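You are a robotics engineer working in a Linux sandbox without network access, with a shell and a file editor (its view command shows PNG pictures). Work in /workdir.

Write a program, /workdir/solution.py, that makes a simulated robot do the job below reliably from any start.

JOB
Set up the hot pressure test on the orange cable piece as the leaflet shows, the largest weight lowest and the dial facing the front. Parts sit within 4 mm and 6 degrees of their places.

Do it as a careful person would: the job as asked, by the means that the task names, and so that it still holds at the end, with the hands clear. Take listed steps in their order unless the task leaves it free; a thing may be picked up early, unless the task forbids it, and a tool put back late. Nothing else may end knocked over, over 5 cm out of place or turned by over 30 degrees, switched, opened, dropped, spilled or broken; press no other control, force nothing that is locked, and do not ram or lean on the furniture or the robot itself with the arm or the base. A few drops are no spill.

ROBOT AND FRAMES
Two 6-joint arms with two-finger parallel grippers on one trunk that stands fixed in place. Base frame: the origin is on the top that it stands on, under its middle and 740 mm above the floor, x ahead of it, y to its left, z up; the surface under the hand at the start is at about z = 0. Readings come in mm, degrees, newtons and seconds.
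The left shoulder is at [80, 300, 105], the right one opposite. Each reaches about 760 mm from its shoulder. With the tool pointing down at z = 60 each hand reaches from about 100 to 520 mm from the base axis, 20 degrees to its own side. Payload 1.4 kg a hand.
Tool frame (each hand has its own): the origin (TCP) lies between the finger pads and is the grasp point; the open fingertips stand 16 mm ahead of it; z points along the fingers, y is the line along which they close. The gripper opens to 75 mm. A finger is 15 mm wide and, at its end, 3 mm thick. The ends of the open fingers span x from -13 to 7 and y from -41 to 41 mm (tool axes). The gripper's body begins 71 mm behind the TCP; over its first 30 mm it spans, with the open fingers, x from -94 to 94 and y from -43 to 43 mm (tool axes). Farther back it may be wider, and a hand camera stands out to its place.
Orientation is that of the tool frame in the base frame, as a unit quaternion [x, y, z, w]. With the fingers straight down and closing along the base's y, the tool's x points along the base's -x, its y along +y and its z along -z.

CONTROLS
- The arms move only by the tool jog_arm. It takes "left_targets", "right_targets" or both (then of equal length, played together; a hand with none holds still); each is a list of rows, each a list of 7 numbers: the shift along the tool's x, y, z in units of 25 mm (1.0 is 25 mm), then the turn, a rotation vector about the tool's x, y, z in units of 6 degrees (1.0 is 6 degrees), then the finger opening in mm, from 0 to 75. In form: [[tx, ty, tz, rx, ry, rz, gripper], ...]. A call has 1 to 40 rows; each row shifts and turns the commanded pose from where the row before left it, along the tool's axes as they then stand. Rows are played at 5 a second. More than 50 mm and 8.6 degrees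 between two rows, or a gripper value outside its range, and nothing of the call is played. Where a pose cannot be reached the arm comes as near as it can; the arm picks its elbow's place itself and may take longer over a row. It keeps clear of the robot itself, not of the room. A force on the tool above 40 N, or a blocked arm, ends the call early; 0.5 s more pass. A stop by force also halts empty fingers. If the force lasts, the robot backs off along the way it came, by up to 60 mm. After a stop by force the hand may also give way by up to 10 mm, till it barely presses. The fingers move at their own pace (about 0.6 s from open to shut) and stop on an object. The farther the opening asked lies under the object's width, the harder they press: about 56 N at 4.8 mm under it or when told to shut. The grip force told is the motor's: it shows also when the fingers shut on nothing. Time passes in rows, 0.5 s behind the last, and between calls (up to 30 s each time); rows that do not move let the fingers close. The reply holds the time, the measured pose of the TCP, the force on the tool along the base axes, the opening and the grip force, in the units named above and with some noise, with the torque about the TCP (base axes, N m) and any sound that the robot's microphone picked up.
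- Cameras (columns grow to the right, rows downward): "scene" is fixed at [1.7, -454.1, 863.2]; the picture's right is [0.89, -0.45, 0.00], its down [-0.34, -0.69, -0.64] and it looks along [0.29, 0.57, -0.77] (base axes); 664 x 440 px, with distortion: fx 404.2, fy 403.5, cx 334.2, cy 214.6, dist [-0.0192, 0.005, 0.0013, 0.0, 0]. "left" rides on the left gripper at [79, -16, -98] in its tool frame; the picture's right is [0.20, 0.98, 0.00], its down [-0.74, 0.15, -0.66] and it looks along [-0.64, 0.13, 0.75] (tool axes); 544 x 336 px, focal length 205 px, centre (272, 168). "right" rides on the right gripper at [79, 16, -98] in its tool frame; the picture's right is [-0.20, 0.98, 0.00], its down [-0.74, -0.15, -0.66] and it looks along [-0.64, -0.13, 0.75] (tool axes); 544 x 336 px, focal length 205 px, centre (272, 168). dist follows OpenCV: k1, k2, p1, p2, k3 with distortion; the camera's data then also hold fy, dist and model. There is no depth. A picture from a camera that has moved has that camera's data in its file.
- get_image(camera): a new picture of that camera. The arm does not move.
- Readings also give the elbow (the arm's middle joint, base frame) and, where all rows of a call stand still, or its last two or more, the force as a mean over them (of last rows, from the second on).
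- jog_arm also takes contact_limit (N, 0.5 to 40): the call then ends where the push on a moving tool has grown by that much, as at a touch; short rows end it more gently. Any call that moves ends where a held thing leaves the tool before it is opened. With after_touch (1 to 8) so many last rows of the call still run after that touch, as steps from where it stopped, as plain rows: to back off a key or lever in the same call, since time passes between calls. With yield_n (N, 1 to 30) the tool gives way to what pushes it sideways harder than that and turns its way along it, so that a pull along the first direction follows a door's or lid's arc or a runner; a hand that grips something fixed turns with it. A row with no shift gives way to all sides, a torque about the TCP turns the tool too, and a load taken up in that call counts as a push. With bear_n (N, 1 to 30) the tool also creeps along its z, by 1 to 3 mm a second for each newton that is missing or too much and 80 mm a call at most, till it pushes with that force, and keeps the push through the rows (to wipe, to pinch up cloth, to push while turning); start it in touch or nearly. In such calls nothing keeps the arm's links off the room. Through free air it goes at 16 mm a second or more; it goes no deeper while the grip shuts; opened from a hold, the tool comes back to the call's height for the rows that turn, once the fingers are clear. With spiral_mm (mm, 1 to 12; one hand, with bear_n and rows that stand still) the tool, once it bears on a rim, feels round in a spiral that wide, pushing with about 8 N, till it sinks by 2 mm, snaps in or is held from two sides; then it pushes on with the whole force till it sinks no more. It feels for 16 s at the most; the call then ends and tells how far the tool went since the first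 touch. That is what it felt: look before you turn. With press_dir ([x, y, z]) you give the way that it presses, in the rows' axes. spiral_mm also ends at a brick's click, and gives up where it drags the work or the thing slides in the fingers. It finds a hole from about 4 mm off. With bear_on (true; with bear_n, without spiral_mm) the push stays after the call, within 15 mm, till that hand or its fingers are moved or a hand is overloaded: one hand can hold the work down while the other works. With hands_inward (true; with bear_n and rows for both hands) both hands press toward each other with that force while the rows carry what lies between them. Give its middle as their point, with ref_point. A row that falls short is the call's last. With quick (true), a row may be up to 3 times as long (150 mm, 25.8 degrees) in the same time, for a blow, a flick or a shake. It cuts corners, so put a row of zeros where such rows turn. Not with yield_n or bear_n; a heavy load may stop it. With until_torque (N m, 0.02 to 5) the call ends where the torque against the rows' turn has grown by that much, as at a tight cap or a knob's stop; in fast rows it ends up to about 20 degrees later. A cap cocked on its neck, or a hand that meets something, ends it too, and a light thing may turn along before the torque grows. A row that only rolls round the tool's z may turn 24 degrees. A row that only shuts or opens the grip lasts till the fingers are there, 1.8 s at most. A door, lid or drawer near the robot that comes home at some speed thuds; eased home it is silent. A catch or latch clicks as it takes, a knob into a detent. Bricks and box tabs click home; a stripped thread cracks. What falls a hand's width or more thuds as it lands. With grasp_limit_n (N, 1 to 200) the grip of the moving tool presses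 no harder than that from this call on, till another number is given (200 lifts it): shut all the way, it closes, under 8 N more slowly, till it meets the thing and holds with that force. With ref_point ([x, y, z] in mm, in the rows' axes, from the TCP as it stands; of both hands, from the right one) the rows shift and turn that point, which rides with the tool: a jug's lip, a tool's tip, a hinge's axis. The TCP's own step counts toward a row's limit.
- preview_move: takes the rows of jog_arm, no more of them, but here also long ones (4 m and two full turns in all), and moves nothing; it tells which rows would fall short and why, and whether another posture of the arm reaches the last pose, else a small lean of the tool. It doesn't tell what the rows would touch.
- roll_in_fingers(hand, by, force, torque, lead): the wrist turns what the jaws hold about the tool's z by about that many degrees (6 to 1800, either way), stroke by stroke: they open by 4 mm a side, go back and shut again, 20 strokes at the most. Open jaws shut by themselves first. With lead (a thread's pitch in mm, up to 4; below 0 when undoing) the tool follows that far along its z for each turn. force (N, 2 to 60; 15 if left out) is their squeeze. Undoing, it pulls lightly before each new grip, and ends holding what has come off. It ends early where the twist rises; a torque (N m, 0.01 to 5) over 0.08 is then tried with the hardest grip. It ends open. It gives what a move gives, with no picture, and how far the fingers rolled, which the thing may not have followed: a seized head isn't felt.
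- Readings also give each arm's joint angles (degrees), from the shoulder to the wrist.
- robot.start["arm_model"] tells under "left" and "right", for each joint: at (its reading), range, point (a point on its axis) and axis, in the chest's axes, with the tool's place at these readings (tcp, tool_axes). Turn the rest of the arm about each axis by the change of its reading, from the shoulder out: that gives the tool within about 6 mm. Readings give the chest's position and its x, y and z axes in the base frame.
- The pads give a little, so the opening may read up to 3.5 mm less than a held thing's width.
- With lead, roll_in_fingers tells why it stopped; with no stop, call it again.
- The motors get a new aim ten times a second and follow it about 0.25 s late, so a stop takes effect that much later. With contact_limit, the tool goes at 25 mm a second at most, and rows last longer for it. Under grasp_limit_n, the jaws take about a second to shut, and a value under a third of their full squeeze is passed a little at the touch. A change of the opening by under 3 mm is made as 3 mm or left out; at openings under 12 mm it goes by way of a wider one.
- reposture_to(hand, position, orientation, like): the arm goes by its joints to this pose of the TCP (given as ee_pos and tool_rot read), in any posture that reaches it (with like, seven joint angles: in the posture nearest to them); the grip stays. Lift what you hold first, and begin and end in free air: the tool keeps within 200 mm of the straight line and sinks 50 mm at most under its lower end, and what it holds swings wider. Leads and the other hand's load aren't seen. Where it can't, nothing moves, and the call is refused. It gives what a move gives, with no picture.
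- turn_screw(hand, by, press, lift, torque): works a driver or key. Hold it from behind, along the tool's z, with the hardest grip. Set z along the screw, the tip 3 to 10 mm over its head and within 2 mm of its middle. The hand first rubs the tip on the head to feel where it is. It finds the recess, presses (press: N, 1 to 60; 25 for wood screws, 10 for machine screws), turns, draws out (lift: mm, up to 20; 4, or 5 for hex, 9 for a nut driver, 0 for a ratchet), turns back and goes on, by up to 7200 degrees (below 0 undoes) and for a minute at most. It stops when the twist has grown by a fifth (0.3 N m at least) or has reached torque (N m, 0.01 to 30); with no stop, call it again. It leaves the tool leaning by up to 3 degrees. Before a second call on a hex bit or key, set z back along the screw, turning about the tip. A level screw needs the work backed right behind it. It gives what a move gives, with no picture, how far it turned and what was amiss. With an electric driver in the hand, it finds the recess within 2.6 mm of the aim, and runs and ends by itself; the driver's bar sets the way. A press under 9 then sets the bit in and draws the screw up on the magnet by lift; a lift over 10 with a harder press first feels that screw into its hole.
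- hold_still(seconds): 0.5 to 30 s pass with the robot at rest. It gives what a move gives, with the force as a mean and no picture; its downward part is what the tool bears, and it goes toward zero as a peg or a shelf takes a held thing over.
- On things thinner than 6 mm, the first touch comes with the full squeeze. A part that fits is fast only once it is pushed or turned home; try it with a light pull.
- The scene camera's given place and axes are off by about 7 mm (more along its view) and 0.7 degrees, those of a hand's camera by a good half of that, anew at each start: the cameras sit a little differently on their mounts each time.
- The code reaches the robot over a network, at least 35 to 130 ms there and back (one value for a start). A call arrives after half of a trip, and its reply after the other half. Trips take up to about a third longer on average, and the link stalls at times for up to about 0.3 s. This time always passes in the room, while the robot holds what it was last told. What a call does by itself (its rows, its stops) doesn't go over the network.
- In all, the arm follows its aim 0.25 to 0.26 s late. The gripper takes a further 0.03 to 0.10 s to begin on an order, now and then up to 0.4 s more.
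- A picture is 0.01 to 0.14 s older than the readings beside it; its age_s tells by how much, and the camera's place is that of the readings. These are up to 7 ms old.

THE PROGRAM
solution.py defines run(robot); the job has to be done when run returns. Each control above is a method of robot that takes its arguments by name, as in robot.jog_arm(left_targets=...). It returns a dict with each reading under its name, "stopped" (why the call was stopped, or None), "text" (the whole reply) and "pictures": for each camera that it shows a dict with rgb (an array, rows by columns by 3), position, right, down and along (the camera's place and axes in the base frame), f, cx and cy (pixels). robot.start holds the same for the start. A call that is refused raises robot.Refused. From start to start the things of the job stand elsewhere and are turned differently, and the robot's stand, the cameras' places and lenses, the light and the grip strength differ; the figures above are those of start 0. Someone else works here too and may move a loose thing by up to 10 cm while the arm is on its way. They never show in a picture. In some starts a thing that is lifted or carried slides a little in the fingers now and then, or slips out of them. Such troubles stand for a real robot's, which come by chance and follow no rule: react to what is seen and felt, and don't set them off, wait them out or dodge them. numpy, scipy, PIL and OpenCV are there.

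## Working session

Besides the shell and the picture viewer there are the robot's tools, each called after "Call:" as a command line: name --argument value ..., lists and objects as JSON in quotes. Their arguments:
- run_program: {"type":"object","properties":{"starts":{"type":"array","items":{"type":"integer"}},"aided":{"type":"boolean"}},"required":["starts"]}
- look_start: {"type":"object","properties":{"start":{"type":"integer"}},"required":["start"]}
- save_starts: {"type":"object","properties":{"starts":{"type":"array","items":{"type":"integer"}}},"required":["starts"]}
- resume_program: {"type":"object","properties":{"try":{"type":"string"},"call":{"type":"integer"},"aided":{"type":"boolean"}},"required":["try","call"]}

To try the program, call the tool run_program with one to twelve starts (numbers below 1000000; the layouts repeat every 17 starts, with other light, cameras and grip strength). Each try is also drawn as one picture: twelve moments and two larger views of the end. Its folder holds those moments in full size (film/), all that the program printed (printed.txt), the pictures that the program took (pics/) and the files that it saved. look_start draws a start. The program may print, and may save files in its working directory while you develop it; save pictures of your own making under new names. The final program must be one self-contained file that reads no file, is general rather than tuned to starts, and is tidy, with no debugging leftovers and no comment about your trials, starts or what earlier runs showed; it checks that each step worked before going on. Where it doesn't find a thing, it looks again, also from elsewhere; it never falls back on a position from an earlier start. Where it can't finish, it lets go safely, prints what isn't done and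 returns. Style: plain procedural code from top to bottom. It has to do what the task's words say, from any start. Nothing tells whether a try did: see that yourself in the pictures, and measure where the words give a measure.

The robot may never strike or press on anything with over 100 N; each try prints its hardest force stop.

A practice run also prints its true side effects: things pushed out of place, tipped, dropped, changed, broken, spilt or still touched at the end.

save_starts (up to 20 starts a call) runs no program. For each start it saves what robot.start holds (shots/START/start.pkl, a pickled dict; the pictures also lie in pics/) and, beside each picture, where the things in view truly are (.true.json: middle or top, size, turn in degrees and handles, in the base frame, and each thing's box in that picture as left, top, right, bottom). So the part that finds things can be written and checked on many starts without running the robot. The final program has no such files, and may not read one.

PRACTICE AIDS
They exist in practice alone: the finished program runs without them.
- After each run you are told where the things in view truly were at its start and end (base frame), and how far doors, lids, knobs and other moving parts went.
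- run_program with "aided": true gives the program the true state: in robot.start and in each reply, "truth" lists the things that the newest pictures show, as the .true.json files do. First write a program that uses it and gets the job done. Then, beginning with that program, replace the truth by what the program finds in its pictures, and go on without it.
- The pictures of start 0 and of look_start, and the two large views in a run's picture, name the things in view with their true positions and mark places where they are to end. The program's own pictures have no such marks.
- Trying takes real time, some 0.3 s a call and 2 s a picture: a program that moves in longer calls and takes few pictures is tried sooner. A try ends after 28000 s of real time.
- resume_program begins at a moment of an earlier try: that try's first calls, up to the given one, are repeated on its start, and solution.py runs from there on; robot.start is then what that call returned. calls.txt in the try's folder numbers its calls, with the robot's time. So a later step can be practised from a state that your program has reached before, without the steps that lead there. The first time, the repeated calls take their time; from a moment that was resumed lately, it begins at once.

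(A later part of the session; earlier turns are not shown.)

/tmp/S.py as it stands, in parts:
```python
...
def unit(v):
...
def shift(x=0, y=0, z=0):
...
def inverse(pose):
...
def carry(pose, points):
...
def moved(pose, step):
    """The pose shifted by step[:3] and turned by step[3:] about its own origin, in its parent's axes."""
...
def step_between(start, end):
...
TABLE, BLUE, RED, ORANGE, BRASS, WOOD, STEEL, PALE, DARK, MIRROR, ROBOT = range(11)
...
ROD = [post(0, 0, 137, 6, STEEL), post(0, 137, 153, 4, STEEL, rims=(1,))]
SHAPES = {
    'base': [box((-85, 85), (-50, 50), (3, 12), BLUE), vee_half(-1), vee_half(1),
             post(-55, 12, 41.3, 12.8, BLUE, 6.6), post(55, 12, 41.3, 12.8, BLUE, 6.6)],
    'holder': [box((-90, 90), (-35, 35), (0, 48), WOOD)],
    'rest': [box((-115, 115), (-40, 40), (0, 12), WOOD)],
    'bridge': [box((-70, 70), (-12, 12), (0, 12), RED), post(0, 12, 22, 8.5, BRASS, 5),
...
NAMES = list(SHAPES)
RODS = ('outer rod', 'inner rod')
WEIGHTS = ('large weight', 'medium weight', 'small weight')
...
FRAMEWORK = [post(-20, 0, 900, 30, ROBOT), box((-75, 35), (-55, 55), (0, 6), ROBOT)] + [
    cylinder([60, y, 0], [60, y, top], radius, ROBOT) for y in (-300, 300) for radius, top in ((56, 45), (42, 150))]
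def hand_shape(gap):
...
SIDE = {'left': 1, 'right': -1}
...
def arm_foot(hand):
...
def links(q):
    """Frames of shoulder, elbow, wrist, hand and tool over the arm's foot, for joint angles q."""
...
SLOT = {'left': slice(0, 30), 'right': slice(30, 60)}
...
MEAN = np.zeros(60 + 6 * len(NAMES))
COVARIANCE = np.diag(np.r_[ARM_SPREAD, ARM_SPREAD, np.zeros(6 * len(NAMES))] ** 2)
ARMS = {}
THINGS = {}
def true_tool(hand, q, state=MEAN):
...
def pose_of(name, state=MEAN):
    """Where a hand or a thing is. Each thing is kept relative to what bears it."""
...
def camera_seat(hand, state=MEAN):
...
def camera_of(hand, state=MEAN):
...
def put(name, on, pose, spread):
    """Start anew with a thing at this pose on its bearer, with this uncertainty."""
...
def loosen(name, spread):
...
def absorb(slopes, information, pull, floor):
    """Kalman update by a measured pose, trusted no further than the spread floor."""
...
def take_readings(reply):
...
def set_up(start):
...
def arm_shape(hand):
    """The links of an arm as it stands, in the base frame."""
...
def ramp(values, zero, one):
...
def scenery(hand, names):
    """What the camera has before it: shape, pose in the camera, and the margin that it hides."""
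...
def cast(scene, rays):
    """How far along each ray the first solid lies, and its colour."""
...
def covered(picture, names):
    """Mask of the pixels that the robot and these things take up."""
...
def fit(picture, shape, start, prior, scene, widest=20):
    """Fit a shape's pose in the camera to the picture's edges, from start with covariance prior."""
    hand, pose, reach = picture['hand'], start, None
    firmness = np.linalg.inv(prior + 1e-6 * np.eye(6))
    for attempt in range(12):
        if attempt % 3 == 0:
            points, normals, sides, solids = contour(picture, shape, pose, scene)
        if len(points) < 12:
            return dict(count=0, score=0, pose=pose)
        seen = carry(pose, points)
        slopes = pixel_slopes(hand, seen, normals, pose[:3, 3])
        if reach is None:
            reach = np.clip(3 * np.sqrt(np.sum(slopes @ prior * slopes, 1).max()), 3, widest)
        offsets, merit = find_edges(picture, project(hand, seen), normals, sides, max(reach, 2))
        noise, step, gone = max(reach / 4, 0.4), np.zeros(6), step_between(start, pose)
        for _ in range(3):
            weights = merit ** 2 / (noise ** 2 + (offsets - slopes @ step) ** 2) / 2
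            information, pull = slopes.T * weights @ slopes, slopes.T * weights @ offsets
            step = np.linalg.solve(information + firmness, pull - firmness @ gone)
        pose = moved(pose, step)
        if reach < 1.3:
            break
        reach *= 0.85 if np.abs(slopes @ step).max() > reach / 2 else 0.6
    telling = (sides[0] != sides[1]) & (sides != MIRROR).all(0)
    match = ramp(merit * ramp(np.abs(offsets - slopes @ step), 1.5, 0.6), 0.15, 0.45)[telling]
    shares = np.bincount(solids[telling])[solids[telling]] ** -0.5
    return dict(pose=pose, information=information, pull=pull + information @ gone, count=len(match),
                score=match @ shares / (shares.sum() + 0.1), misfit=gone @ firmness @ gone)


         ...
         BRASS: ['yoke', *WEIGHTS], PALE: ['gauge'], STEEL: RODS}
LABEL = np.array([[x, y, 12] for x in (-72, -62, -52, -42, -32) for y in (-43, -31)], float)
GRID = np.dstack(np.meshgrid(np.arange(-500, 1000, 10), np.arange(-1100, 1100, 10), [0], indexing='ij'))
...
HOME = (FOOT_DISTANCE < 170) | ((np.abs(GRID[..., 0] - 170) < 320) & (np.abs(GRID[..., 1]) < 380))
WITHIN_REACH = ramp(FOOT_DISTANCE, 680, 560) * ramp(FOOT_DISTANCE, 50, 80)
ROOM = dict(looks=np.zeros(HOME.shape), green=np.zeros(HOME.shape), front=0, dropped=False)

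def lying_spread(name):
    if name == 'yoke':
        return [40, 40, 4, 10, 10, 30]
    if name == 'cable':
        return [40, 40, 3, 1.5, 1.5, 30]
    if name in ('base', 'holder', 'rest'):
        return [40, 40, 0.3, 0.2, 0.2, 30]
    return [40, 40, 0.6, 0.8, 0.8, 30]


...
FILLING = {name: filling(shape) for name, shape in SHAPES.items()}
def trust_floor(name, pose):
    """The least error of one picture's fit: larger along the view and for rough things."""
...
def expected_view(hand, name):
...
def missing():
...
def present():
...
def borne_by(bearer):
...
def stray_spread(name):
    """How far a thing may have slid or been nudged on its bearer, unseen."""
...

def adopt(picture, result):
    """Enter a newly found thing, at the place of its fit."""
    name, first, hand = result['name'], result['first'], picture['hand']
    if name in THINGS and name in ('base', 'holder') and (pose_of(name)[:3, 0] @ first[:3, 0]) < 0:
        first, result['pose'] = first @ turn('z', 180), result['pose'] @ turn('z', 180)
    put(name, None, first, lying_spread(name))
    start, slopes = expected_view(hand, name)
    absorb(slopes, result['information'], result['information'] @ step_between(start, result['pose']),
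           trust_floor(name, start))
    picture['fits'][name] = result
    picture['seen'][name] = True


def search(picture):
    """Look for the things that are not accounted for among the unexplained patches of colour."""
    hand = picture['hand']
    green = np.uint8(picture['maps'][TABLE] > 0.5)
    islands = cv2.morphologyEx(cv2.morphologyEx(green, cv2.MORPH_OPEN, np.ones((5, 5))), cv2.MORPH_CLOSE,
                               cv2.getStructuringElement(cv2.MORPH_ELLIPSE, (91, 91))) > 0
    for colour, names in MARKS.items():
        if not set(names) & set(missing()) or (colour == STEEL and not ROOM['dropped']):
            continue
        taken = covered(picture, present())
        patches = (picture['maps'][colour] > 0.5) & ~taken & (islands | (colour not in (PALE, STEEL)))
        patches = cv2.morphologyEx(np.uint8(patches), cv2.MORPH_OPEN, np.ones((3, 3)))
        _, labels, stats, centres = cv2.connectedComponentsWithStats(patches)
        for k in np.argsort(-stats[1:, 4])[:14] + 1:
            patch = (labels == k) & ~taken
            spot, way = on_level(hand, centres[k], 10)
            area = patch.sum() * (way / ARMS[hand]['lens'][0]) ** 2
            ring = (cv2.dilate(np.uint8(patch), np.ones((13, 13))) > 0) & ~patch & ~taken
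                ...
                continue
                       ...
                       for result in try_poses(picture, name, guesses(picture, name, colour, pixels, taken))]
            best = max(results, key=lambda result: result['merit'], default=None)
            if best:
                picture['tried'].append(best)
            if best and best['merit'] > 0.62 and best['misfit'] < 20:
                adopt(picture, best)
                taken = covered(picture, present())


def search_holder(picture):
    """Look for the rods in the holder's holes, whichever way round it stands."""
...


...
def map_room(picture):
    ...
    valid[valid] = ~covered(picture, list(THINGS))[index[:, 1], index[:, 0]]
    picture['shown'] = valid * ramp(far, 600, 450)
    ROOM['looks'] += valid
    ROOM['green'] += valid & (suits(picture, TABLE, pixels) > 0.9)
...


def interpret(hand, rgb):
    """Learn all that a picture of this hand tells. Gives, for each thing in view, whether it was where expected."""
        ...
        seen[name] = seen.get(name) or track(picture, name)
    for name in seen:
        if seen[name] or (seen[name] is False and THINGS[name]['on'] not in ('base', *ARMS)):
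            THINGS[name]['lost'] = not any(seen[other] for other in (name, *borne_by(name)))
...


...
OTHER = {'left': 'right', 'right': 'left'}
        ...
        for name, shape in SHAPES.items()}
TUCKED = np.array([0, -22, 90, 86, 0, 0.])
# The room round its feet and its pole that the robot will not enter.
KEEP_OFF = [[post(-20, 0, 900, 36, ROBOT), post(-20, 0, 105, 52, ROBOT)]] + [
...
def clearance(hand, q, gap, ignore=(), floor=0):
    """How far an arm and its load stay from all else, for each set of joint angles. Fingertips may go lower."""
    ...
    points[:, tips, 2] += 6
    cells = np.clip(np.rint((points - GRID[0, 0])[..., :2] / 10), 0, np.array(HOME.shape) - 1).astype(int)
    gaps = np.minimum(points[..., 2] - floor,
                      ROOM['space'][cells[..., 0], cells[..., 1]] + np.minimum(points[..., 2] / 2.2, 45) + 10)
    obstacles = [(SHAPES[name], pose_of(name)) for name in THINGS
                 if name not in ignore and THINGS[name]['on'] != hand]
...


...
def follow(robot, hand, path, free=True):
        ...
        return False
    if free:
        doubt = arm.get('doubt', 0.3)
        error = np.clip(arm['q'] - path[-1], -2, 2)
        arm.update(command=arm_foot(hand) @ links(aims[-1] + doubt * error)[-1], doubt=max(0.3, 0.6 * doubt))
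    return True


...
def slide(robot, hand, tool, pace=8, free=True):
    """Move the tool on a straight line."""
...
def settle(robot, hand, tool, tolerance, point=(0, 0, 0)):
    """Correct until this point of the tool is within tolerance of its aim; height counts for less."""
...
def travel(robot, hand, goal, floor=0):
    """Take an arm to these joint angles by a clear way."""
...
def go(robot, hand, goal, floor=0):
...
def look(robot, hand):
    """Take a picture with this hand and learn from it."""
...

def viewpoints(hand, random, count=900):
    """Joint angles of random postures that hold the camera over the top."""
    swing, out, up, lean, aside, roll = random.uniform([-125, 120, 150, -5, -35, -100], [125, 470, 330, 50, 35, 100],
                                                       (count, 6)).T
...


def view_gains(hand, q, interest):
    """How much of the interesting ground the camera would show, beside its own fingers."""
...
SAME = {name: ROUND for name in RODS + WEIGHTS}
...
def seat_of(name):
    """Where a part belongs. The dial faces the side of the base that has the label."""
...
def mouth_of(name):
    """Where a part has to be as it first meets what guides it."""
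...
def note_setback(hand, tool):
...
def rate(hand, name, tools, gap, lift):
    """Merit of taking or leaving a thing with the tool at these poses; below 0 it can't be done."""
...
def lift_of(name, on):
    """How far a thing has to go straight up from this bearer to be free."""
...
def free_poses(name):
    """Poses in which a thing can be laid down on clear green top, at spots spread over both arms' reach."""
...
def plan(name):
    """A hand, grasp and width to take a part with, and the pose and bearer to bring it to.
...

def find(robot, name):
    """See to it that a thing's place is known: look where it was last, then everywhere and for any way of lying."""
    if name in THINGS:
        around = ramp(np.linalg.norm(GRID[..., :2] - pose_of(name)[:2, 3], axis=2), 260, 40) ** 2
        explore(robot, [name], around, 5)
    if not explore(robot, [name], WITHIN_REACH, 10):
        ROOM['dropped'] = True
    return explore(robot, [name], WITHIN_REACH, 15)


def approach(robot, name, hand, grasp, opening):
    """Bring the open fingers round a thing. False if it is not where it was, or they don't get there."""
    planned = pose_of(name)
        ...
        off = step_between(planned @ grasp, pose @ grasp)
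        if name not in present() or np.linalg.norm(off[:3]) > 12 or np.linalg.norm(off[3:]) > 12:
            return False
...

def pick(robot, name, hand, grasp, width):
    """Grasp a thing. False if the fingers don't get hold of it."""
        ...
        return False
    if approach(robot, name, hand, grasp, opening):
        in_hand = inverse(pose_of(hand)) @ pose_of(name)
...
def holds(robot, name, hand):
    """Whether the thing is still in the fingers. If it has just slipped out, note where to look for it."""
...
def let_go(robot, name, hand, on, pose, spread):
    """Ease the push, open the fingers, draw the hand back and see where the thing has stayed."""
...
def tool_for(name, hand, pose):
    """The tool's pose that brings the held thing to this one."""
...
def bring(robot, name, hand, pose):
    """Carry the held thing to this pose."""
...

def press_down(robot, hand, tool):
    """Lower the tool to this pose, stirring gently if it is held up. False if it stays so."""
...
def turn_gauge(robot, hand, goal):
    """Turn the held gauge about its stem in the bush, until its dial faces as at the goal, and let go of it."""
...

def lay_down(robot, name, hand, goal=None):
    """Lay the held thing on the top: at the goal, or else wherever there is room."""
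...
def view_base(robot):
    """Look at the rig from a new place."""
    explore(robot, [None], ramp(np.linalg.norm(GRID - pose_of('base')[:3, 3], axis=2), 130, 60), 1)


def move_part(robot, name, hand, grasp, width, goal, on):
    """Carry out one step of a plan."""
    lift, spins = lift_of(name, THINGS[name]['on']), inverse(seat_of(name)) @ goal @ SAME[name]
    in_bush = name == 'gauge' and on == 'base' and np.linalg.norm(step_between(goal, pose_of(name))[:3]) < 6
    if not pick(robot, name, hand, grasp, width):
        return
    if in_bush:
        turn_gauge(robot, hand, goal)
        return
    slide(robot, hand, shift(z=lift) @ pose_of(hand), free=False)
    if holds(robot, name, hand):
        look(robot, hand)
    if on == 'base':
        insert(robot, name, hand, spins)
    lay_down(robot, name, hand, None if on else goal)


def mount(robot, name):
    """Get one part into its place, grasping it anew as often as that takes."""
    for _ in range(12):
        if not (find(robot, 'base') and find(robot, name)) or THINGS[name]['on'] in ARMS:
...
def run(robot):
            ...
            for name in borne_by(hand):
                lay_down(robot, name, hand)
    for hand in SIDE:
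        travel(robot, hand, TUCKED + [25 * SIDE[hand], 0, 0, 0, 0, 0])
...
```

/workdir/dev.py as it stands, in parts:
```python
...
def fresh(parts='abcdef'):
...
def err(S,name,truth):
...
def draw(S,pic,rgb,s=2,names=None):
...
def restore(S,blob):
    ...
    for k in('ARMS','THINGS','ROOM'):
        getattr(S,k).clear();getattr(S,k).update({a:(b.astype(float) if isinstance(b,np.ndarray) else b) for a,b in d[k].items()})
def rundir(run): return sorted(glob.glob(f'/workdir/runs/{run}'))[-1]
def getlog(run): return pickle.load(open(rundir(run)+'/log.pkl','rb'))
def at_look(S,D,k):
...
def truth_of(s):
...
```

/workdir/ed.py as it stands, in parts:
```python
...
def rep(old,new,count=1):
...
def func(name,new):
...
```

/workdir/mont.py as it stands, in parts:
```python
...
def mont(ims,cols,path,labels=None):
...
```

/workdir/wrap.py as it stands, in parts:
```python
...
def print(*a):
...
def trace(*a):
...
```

View /workdir/v/a.png

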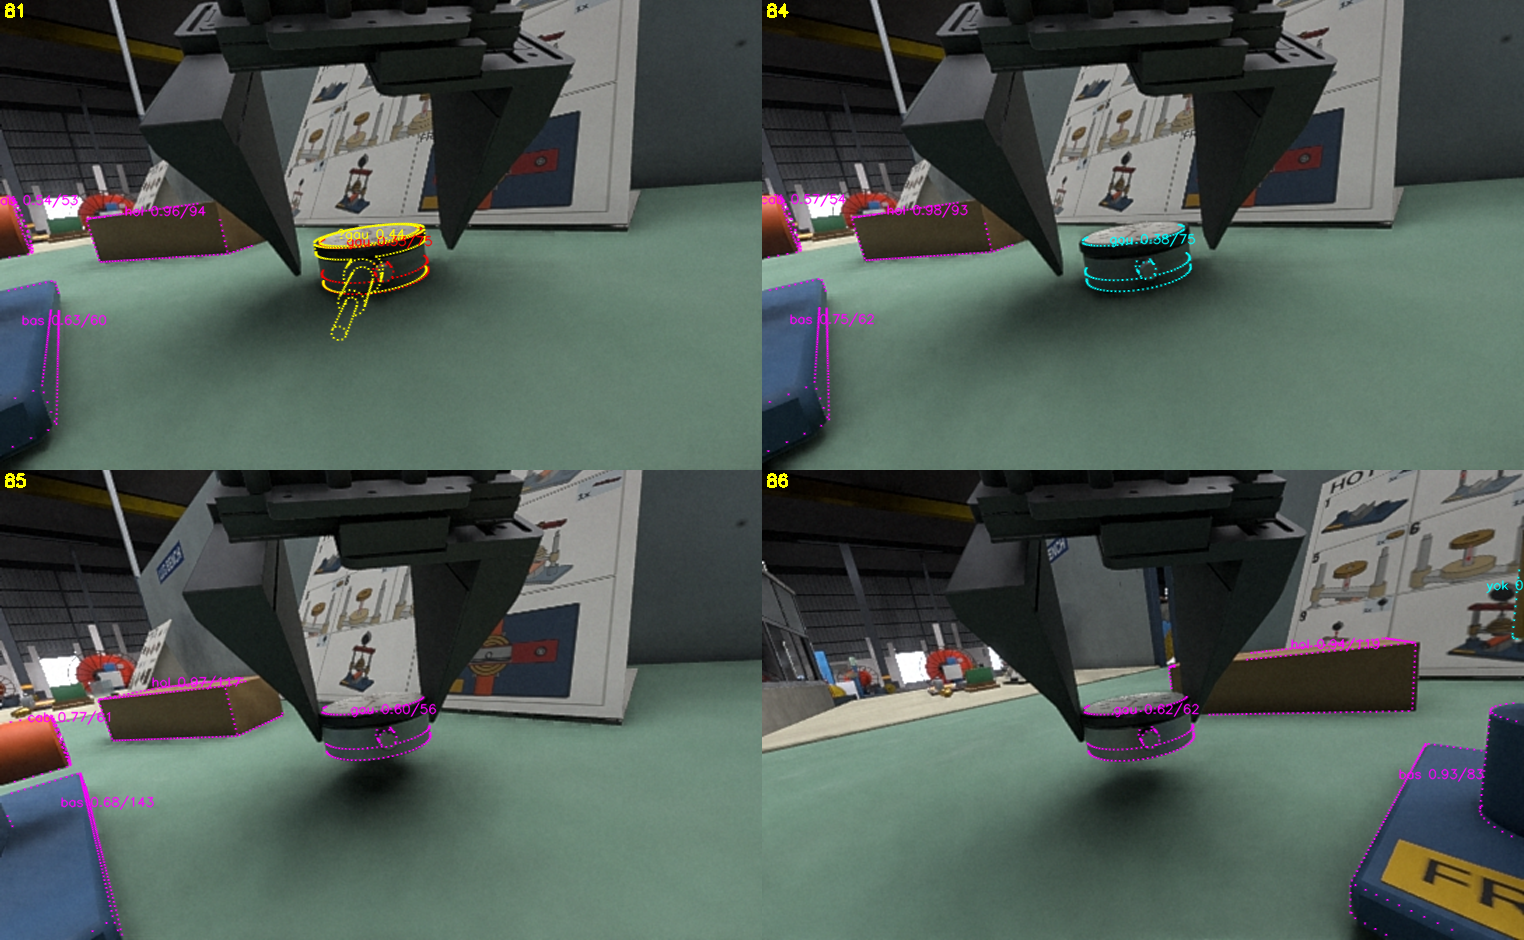

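```bash
cd /workdir; cat > e.py <<'E'
from ed import *
# ---- seeing
rep('''            return dict(count=0, score=0, pose=pose)''','''            return dict(count=0, score=0, evidence=0, pose=pose)''')
rep('''                score=match @ shares / (shares.sum() + 0.1), misfit=gone @ firmness @ gone)''',
'''                score=match @ shares / (shares.sum() + 0.1), evidence=np.sum(match - 0.45), misfit=gone @ firmness @ gone)''')
func('track','''
def strays(name, result):
    """Shifts from which to fit a thing anew. A slide along a held rod hardly shows in the score."""
    on = THINGS[name]['on']
    if on in ARMS and (name in RODS or result['score'] < 0.75):
        down = -pose_of(on)[2, :3] * [1, 0, 1]
        return np.outer([0, -9, 9, 18, 27, 36, 45][:7 if name in RODS else 4], np.r_[down, 0, 0, 0])
    return np.zeros((int(on is None and result['score'] < 0.75), 6))


def track(picture, name):
    """Fit a known thing where it is expected and learn from it. True, False, or None if it can't be told."""
    hand = picture['hand']
    start, slopes = expected_view(hand, name)
    far = np.linalg.norm(start[:3, 3])
    if far > 620:
        return None
    scene = scenery(hand, [other for other in present() if other != name])
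    prior = slopes @ COVARIANCE @ slopes.T + trust_floor(name, start)
    vague = np.trace(prior[:3, :3]) > (far / 25) ** 2
    good = 0.65 if vague else 0.46 if name in ('gauge', *RODS) else 0.56
    result = fit(picture, SHAPES[name], start, prior, scene)
    own = slopes[:, SLOT[name]]
    wide = prior + own * stray_spread(name) ** 2 @ own.T
    seconds = [dict(fit(picture, SHAPES[name], moved(start, own @ step), wide, scene), step=step)
               for step in strays(name, result) if result['count'] > 25]
    second = max(seconds, key=lambda second: second['evidence'], default=result)
    if second['score'] > good + 0.08 and second['evidence'] > max(1.1 * result['evidence'], 3) + 4:
        trace('      strayed', name, second['step'][:3], second['evidence'], result['evidence'], second['score'])  # dev
        MEAN[SLOT[name]] += second['step']
        loosen(name, stray_spread(name))
        result = second
    picture['fits'][name] = result
    if result['count'] < (45 if vague else 15):
        return None
    if result['score'] < good or result['misfit'] > 40:
        return False if result['count'] > 25 and result['score'] < good - 0.15 else None
    absorb(slopes, result['information'], result['pull'], trust_floor(name, start))
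    return True
''')
func('search_holder','''
def rods_in(picture, holder, names):
    """The seats of these rods in the holder at this pose in the camera, if they show in its holes."""
    scene = scenery(picture['hand'], set(present()) - {'holder', 'rest'}) + [(SHAPES['holder'], holder, -0.3)]
    options = []
    for way in (1, -1):
        seats = {name: shift(way * HOLES[name], 0, 6) for name in names}
        results = [fit(picture, ROD, holder @ seat, np.diag([5.] * 3 + [2.] * 3), scene, 6) for seat in seats.values()]
        options.append((min(result['score'] * (result['count'] > 25) for result in results), seats))
    (worse, _), (better, seats) = sorted(options, key=lambda option: option[0])
    return seats if better > 0.5 and better > worse + 0.15 else {}


def search_holder(picture):
    """Look for missing rods in the holder's holes."""
    names = [name for name in RODS if name in missing()]
    if names and picture['seen'].get('holder'):
        for name, seat in rods_in(picture, expected_view(picture['hand'], 'holder')[0], names).items():
            put(name, 'holder', seat, [1, 1, 0.5, 1.2, 1.2, 1])
            picture['seen'][name] = track(picture, name)
''')
rep('''LABEL = np.array(''','''HOLES = dict(zip(RODS, (-60, -10)))
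LABEL = np.array(''')
rep('''def adopt(''','''def convincing(picture, result):
    """Whether a fit may be taken for the thing. The holder is told from the yoke's rest by its rods."""
    name = result['name']
    if result['merit'] < (0.78 if name in ('rest', *RODS) else 0.62) or result['misfit'] > 20:
        return False
    if name == 'holder' and name not in THINGS:
        return bool(rods_in(picture, result['pose'], RODS))
    if ROOM['dropped'] and name not in FIXTURES:
        cells = cells_of(carry(camera_of(picture['hand']) @ result['pose'], FILLING[name][0]))
        return ROOM['space'][cells].min() > -15
    return True


def adopt(''')
rep('''    put(name, None, first, lying_spread(name))
''','''    if name == 'holder' and 'rest' in THINGS and np.linalg.norm((pose_of('rest') - first)[:3, 3]) < 70:
        del THINGS['rest']
    put(name, None, first, lying_spread(name))
    ROOM['leads'][np.linalg.norm(GRID - first[:3, 3], axis=2) < 150] = 0
''')
rep('''        taken = covered(picture, present())
        patches =''','''        doubtful = {'rest'} if colour == WOOD and 'holder' not in THINGS else set()
        taken = covered(picture, set(present()) - doubtful)
        patches =''')
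rep('''            best = max(results, key=lambda result: result['merit'], default=None)
            if best:
                picture['tried'].append(best)
            if best and best['merit'] > 0.62 and best['misfit'] < 20:
                adopt(picture, best)
                taken = covered(picture, present())
''','''            results.sort(key=lambda result: -result['merit'] - (result['name'] == 'holder'))
            picture['tried'] += results[:1]  # dev
            best = next((result for result in results if convincing(picture, result)), None)
            if best:
                adopt(picture, best)
                taken |= covered(picture, [best['name']])
            elif any(result['score'] > 0.6 for result in results):
                ROOM['leads'][np.linalg.norm(GRID - spot, axis=2) < 70] = 1
''')
rep("ROOM = dict(looks=np.zeros(HOME.shape), green=np.zeros(HOME.shape), front=0, dropped=False)",
"""ROOM = dict(looks=np.zeros(HOME.shape), green=np.zeros(HOME.shape), leads=np.zeros(HOME.shape),
            unseen=np.ones(HOME.shape), front=0, dropped=False)


def cells_of(points):
    cells = np.clip(np.rint((points - GRID[0, 0])[..., :2] / 10), 0, np.array(HOME.shape) - 1).astype(int)
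    return cells[..., 0], cells[..., 1]""")
rep("    picture['shown'] = valid * ramp(far, 600, 450)\n","    ROOM['unseen'] *= 1 - 0.8 * valid * ramp(far, 600, 450)\n")
rep("RODS = ('outer rod', 'inner rod')","FIXTURES = ('base', 'holder', 'rest')\nRODS = ('outer rod', 'inner rod')")
rep("    if name in ('base', 'holder', 'rest'):","    if name in FIXTURES:")
rep('''    for name in seen:
        if seen[name] or''','''    for name in seen:
        if seen[name] or''')
# ---- moving
rep('''    cells = np.clip(np.rint((points - GRID[0, 0])[..., :2] / 10), 0, np.array(HOME.shape) - 1).astype(int)
    gaps = np.minimum(points[..., 2] - floor,
                      ROOM['space'][cells[..., 0], cells[..., 1]] + np.minimum(points[..., 2] / 2.2, 45) + 10)
''','''    # The leaflet leans back, so there is more room higher up.
    inward = unit((MIDDLE - points) * [1, 1, 0]) * np.minimum(points[..., 2:] / 2.2, 45)
    space = np.maximum(ROOM['space'][cells_of(points)], ROOM['space'][cells_of(points + inward)])
    gaps = np.minimum(points[..., 2] - floor, space + 10)
''')
rep("TUCKED = np.array([0, -22, 90, 86, 0, 0.])","TUCKED = np.array([0, -22, 90, 86, 0, 0.])\nMIDDLE = np.array([200, 0, 0])")
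rep('''    if free:
        doubt = arm.get''','''    if free:
        off = np.linalg.norm(step_between(arm_foot(hand) @ links(path[-1])[-1], arm['reading'])[:3])
        if off > 6 and np.linalg.norm(arm['force']) > 10:
            print(f'The {hand} arm has met something.')
            return False
        doubt = arm.get''')
rep('''random.uniform([-125, 120, 150, -5, -35, -100], [125, 470, 330, 50, 35, 100],''','''random.uniform([-125, 120, 140, -5, -45, -100], [125, 470, 340, 65, 45, 100],''')
rep("def viewpoints(hand, random, count=900):","def viewpoints(hand, random, count=1200):")
func('explore','''
def explore(robot, wanted, interest, views):
    """Look from one new place after another, over the ground of most interest, until the wanted things are known."""
    random = np.random.default_rng(int(ROOM['looks'].sum()))
    for _ in range(views):
        if set(wanted) <= set(present()):
            break
        floor = 0 if set(NAMES) <= set(THINGS) else 80 if set(RODS) <= set(THINGS) else 165
        ground = interest * ROOM['unseen'] * (1 + 30 * ROOM['leads']) * ramp(ROOM['space'], -250, 0)
        options = []
        for hand in SIDE:
            q = viewpoints(hand, random)
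            gains = view_gains(hand, q, ground / ground.max()) / (1 + np.abs(q - ARMS[hand]['q']).sum(1) / 500)
            gains *= clearance(hand, q, ARMS[hand]['gap'], [OTHER[hand]], floor) > 45
            options += [(gains[k], hand, q[k]) for k in np.argsort(-gains)[:3] if gains[k] > 0]
        for _, hand, q in sorted(options, key=lambda option: -option[0]):
            if go(robot, hand, q, floor):
                look(robot, hand)
                break
    return set(wanted) <= set(present())


def watch(robot, hand, spot):
    """Bring the other hand's camera to see this spot from above and from the side of this hand's view."""
    other = OTHER[hand]
    q = viewpoints(other, np.random.default_rng(int(ROOM['looks'].sum())), 12000)
    cameras = true_tool(other, q) @ camera_seat(other)
    seen = carry(inverse(cameras), spot + np.array([[0, 0, 0], [0, 0, 30], [0, 0, -15]]))
    across, along = (seen[:, 0, :2] / np.maximum(seen[:, 0, 2:], 1)).T
    sight, first = unit(spot - cameras[:, :3, 3]), unit((spot - camera_of(hand)[:3, 3]) * [1, 1, 0])
    gains = (np.abs(across) < 0.8) * (along > -0.55) * (along < -0.15) * ramp(-sight[:, 2], 0.15, 0.4)
    gains *= (1.1 - (sight @ first) ** 2) * (1 - sight[:, 2] ** 4) / np.maximum(np.linalg.norm(seen[:, 0], axis=1), 220) ** 2
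    best = np.argsort(-gains)[:min(np.count_nonzero(gains), 150)]
    for k in best[clearance(other, q[best], ARMS[other]['gap']) > 50] if len(best) else ():
        back = inverse(cameras[k])
        robot_parts = [(hand_shape(ARMS[hand]['gap']), back @ pose_of(hand), 5), (FRAMEWORK + arm_shape(hand), back, 8)]
        if (cast(robot_parts, seen[k])[0] > 1).all() and travel(robot, other, q[k]):
            trace('watch', seen[k, 0], sight[k], first)  # dev
            return True
    return False
''')
# ---- job
func('find','''
def find(robot, name):
    """See to it that a thing's place is known: look where it was last, then everywhere and for any way of lying."""
    if name in present():
        return True
    ROOM['unseen'][:] = 1
    if name in THINGS:
        explore(robot, [name], ramp(np.linalg.norm(GRID - pose_of(name)[:3, 3] * [1, 1, 0], axis=2), 260, 40) ** 2, 5)
    if not explore(robot, [name], WITHIN_REACH, 10):
        ROOM['dropped'] = True
    return explore(robot, [name], WITHIN_REACH, 15)
''')
rep('''        if name not in present() or np.linalg.norm(off[:3]) > 12''','''        if not (final or name in present()) or np.linalg.norm(off[:3]) > 12''')
rep("def approach(robot, name, hand, grasp, opening):","def approach(robot, name, hand, grasp):")
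rep("if approach(robot, name, hand, grasp, opening):","if approach(robot, name, hand, grasp):")
func('press_down','''
def foot_of(name, pose):
    """The point of a part at this pose that goes into its guides first."""
    return pose[:3] @ [0, 0, -54 * (name == 'gauge'), 1]
''')
func('line_up','''
def line_up(robot, name, hand, spin, eyes):
    """Line the held part up just over its guides, by these hands' cameras."""
    for up, tolerance in ((10, 1.5), (4, 0.6)):
        for eye in eyes:
            look(robot, eye)
        off = step_between(mouth_of(name) @ spin, pose_of(name))
        trace('over', off)  # dev
        if 'base' not in present() or np.hypot(*off[:2]) > 30 or off[2] < 0:
            return False
        tool = tool_for(name, hand, shift(z=up) @ mouth_of(name) @ spin)
        if not settle(robot, hand, tool, tolerance, foot_of(name, inverse(pose_of(hand)) @ pose_of(name))):
            note_setback(hand, tool_for(name, hand, seat_of(name) @ spin))
            return False
    return True
''')
func('sink','''
def sink(robot, name, hand, spin, eyes):
    """Lower the lined-up part down its guides, stage by stage. True if it is seen to be down."""
    way = mouth_of(name)[2, 3] - seat_of(name)[2, 3]
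    for depth in [*np.arange(15, way - 6, 24), way]:
        pose = moved(mouth_of(name), step_between(mouth_of(name), seat_of(name)) * depth / way) @ spin
        moving = slide(robot, hand, tool_for(name, hand, pose), 4, free=False)
        trace('   lag', step_between(pose, pose_of(name))[:3], ARMS[hand]['force'])  # dev
        if not moving or pose_of(name)[2, 3] > pose[2, 3] + 5:
            return False
        if depth == 15 and len(eyes) > 1:
            look(robot, eyes[0])
            trace('   entered', foot_of(name, pose_of(name)) - foot_of(name, pose))  # dev
            if np.hypot(*(foot_of(name, pose_of(name)) - foot_of(name, pose))[:2]) > 5:
                return False
    for _ in range(2):
        slide(robot, hand, tool_for(name, hand, shift(z=-4) @ seat_of(name) @ spin), 3, free=False)
        look(robot, eyes[0])
        trace('down', step_between(seat_of(name) @ spin, pose_of(name)), ARMS[hand]['force'])  # dev
        if pose_of(name)[2, 3] < seat_of(name)[2, 3] + 3.5:
            return True
    return False
''')
func('insert','''
def lift_to(robot, name, hand, height):
    """Lift the held thing straight up until it is seen at this height, even if it slides in the fingers."""
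    for _ in range(3):
        if pose_of(name)[2, 3] > height - 6 or not holds(robot, name, hand):
            break
        slide(robot, hand, shift(z=height - pose_of(name)[2, 3]) @ pose_of(hand), free=False)
        if holds(robot, name, hand):
            look(robot, hand)


def insert(robot, name, hand, spins):
    """Put the held part in its seat, turned by the handiest of these spins, and let go of it."""
    for attempt in range(4):
        if not (holds(robot, name, hand) and find(robot, 'base')):
            return
        tools = tool_for(name, hand, seat_of(name) @ spins)
        merit = rate(hand, name, tools, ARMS[hand]['gap'] + 10, lift_of(name, 'base'))
        spin = spins[merit.argmax()]
        trace('insert', name, 'merit', merit.max())  # dev
        if merit.max() < -9:
            return
        if not bring(robot, name, hand, shift(z=24) @ mouth_of(name) @ spin):
            continue
        watched = (attempt or name == 'gauge') and watch(robot, hand, foot_of(name, mouth_of(name)))
        eyes = [OTHER[hand], hand] if watched else [hand]
        down = line_up(robot, name, hand, spin, eyes) and sink(robot, name, hand, spin, eyes)
        for part in borne_by('base'):
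            loosen(part, [0.4, 0.4, 0.2, 0.4, 0.4, 0.3])
        if not holds(robot, name, hand):
            return
        if down:
            let_go(robot, name, hand, 'base', pose_of(name), [1.5, 1.5, 2, 1.5, 1.5, 2])
            return
        print(f'The {name} did not go in.')
        loosen(name, 0.5 * stray_spread(name))
        lift_to(robot, name, hand, mouth_of(name)[2, 3] + 20)
    note_setback(hand, tools[merit.argmax()])
''')
func('lay_down','''
def lay_down(robot, name, hand, poses, on=None):
    """Put the held thing down at the handiest of these poses, if any is within reach."""
    poses = (poses[:, None] @ SAME[name][::len(SAME[name]) // 25 + 1]).reshape(-1, 4, 4)
    lift = lift_of(name, on)
    for _ in range(3):
        if not (len(poses) and holds(robot, name, hand)):
            return
        merit = rate(hand, name, tool_for(name, hand, poses), ARMS[hand]['gap'] + 10, lift)
        pose = poses[merit.argmax()]
        trace('lay', name, merit.max(), pose[:3, 3])  # dev
        if merit.max() < -9:
            return
        if bring(robot, name, hand, shift(z=lift + 10) @ pose):
            look(robot, hand)
            foot = (inverse(pose_of(hand)) @ pose_of(name))[:3, 3]
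            if (settle(robot, hand, tool_for(name, hand, shift(z=47 if on else 10) @ pose), 1.2, foot)
                    and slide(robot, hand, tool_for(name, hand, shift(z=-3) @ pose), 4, free=False)):
                let_go(robot, name, hand, on, pose, np.minimum(lying_spread(name), 4))
                return
        if holds(robot, name, hand):
            note_setback(hand, tool_for(name, hand, pose))
            lift_to(robot, name, hand, pose[2, 3] + lift)
''')
func('move_part','''
def move_part(robot, name, hand, grasp, width, goal, on):
    """Carry out one step of a plan. A part that can't be got to its goal is put back."""
    bearer, spins = THINGS[name]['on'], inverse(seat_of(name)) @ goal @ SAME[name]
    if not pick(robot, name, hand, grasp, width):
        return
    origin = pose_of(name)
    if name == 'gauge' and on == 'base' and np.linalg.norm(step_between(goal, origin)[:3]) < 6:
        turn_gauge(robot, hand, goal)
        return
    lift_to(robot, name, hand, origin[2, 3] + lift_of(name, bearer))
    if on == 'base':
        insert(robot, name, hand, spins)
    else:
        lay_down(robot, name, hand, goal[None])
    if bearer != 'base':
        lay_down(robot, name, hand, origin[None], bearer)
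    if THINGS[name]['on'] == hand:
        lay_down(robot, name, hand, free_poses(name))
''')
rep("                lay_down(robot, name, hand)\n","                lay_down(robot, name, hand, free_poses(name))\n")
rep('''    explore(robot, [None], ramp(''','''    ROOM['unseen'][:] = 1
    explore(robot, [None], ramp(''')
E
python e.py; export OMP_NUM_THREADS=1
cat > rp.py <<'E'
from dev import *
# python rp.py RUN k0 k1 : replay looks in sequence from the state at k0 (no grasp changes in between unless state reloaded)
S=fresh();D=getlog(sys.argv[1]);S.trace=print
for k in map(int,sys.argv[2].split(',')):
    h,rgb=at_look(S,D,k);p=S.interpret(h,rgb)
    print(k,h[0],' '.join('%s%s%.0f/%d'%(n[:3],{True:'+',False:'-',None:'?'}[v],100*p['fits'][n]['score'],p['fits'][n]['count']) for n,v in p['seen'].items() if n in p['fits'] and (v is not None or p['fits'][n]['count']>14)))
E
python - <<'E'
s=open('dev.py').read()
s=s.replace("getattr(S,k).clear();getattr","(k=='ROOM' or getattr(S,k).clear());getattr")
open('dev.py','w').write(s)
E
python rp.py 014_start10 10,11,12; python rp.py 014_start1 15,16,17,18,21,22,23,24;python rp.py 014_start2 91,92,93,94
cat > sv.py <<'E'
from dev import *
# replay the survey pictures of a run from scratch
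for run in sys.argv[1].split(','):
    S=fresh();D=getlog(run);S.set_up(D['start']);s=int(run.split('start')[1]);truth=truth_of(s);first={};ims=[]
    pics=[(h,D['start']) for h in S.SIDE];k=0;log=[l for l in D['log']];last=D['start']
    def one(h,rgb):
        p=S.interpret(h,rgb)
        for n in S.present(): first.setdefault(n,k)
        if len(sys.argv)>2 and str(k) in sys.argv[2].split(','): ims.append(draw(S,p,rgb,1.4))
    for h in S.SIDE: one(h,D['start']['pictures'][h]['rgb']);k+=1
    for n,a,r,i in log:
        if n=='get_image':
            one(a['camera'],r['pictures'][a['camera']]['rgb']);k+=1
            if k>28: break
        else:
            if min(x[-1][6] for x in a.values())<70: break
            S.take_readings(r)
    E={n:err(S,n,truth) for n in S.THINGS};E={n:e for n,e in E.items() if e is not None};m=np.median(list(E.values()),0)
    print(run,k,'missing',S.missing(),{n[:3]:v for n,v in first.items()},'bad',[(n,(e-m).round()) for n,e in E.items() if np.abs(e-m)[2:].max()>3 or np.abs(e-m).max()>8],flush=True)
    if ims: mont(ims,2,'v/a.png')
E
python sv.py 014_start4,014_start1,014_start10,012_start0 > /tmp/o1 2>&1 & python sv.py 014_start5,014_start2,014_start13,012_start9 >/tmp/o2 2>&1; wait; cat /tmp/o1 /tmp/o2
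```

```text
10 l hol+99/80 out+96/53 inn+67/84
11 l bas+79/207 res+67/115 cab+65/59 yok+77/131 med+94/43 sma+98/23 gau+75/104 out+93/65
      strayed outer rod [ 5.08 -0.   35.64] 39.71824131806689 31.769844437916102 0.9531547623463664
12 l bas+70/213 hol+90/38 res+58/130 bri+98/20 cab+70/61 yok+77/92 med+89/43 gau+79/107 out+95/78
15 l bas+87/211 hol+97/122 bri+86/80 yok+69/85 out+82/68 inn+89/19
16 l bas+97/89 res+63/100 bri+96/117 cab+77/35 yok+68/104 lar+99/48 med+82/25 sma+98/24 out+95/78
17 l bas+97/98 res+76/98 bri+93/119 cab+79/37 yok+74/107 lar+98/48 med+79/22 sma+98/24 out+98/75
18 l bas+96/164 res+86/78 bri+95/129 cab+81/33 yok+85/141 lar+99/46 med+96/20 sma+94/27 out+94/45
21 l hol+78/191 bri+95/30 inn+83/90
22 l hol+83/134 bri+94/48 inn+72/76
23 l bas+73/220 hol+95/83 res+87/125 bri+94/67 cab+82/48 yok+79/122 lar+98/37 med+85/18 sma+98/21 out+91/75 inn+99/74
24 l bas+72/227 hol+94/85 res+83/127 bri+99/60 cab+87/47 yok+80/128 lar+93/39 med+84/17 sma+98/21 out+93/77 inn+96/74
91 l res?56/49 bri?53/40 gau?45/185
92 l res+69/17 bri-40/62 gau+56/203
      strayed gauge [ 8.09 -0.    3.94] 19.448440326348184 9.402408274425293 0.5624518571395575
93 l gau+56/216
      strayed gauge [ 8.04 -0.    4.05] 43.02766867763329 34.03806808805289 0.6540870648600533
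94 l bri?47/46 gau+65/215
014_start4 29 missing [] {'bas': 1, 'bri': 1, 'gau': 1, 'hol': 3, 'out': 3, 'inn': 3, 'res': 4, 'lar': 4, 'med': 4, 'sma': 4, 'yok': 7, 'cab': 9} bad []
014_start1 13 missing [] {'res': 1, 'cab': 1, 'hol': 2, 'bri': 4, 'bas': 5, 'yok': 5, 'lar': 5, 'med': 5, 'out': 7, 'inn': 7, 'sma': 8, 'gau': 12} bad []
014_start10 8 missing ['holder', 'outer rod', 'inner rod'] {'yok': 0, 'res': 1, 'gau': 2, 'cab': 3, 'med': 4, 'sma': 4, 'bas': 5, 'bri': 5, 'lar': 6} bad [('rest', array([-4., 38., -0.,  0., -0.]))]
012_start0 12 missing [] {'hol': 0, 'gau': 0, 'res': 1, 'out': 2, 'inn': 2, 'cab': 3, 'yok': 4, 'bas': 6, 'lar': 6, 'med': 6, 'sma': 8, 'bri': 11} bad [('bridge', array([-3.,  8.,  0.,  1.,  0.]))]
014_start5 29 missing [] {'res': 1, 'bas': 4, 'med': 5, 'yok': 7, 'lar': 7, 'sma': 7, 'cab': 9, 'bri': 16, 'hol': 18, 'gau': 18, 'out': 18, 'inn': 18} bad []
014_start2 10 missing [] {'gau': 0, 'res': 1, 'cab': 1, 'hol': 2, 'out': 2, 'inn': 2, 'bas': 5, 'yok': 5, 'lar': 5, 'bri': 6, 'med': 6, 'sma': 9} bad []
014_start13 19 missing [] {'res': 0, 'cab': 1, 'bas': 4, 'bri': 4, 'gau': 4, 'lar': 6, 'sma': 6, 'hol': 9, 'out': 9, 'inn': 9, 'yok': 14, 'med': 18} bad []
012_start9 13 missing [] {'res': 1, 'hol': 2, 'out': 2, 'inn': 2, 'cab': 3, 'bas': 5, 'yok': 5, 'med': 5, 'bri': 6, 'gau': 7, 'sma': 8, 'lar': 12} bad [('yoke', array([-2.,  2., -0., -2.,  3.]))]
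```

```bash
cd /workdir && ls && wc -l src/*.py && cat build.sh && ls runs | tail -20
```

```text
__pycache__
build.sh
bundle.py
c0.pkl
c1.pkl
calls.py
cmds.py
crop.py
dev.py
dims.py
e.py
e1.py
e2.py
ed.py
eng.py
fing.pkl
fing.py
fr.py
lib0.py
lib1.py
models.py
mont.py
off.py
pics
pv.py
pv2.py
pv3.py
q.py
rp.py
runs
see.py
shots
sim.py
solution.py
src
start0
sv.py
t1.py
t10.py
t11.py
t2.py
t3.py
t4.py
t5.py
t6.py
t7.py
t8.py
t9.py
t9.sh
v
v1.py
wrap.py
  377 src/a_geom.py
  545 src/b_see.py
  283 src/c_move.py
  542 src/d_job.py
 1747 total
cd /workdir; cat src/?_*.py wrap.py $1 > solution.py; python -m py_compile solution.py
008_start2
008_start3
008_start4
008_start5
008_start6
009_start0
010_start0
011_start0
011_start1
012_start0
012_start1
012_start13
012_start9
013_start0
014_start1
014_start10
014_start13
014_start2
014_start4
014_start5
```

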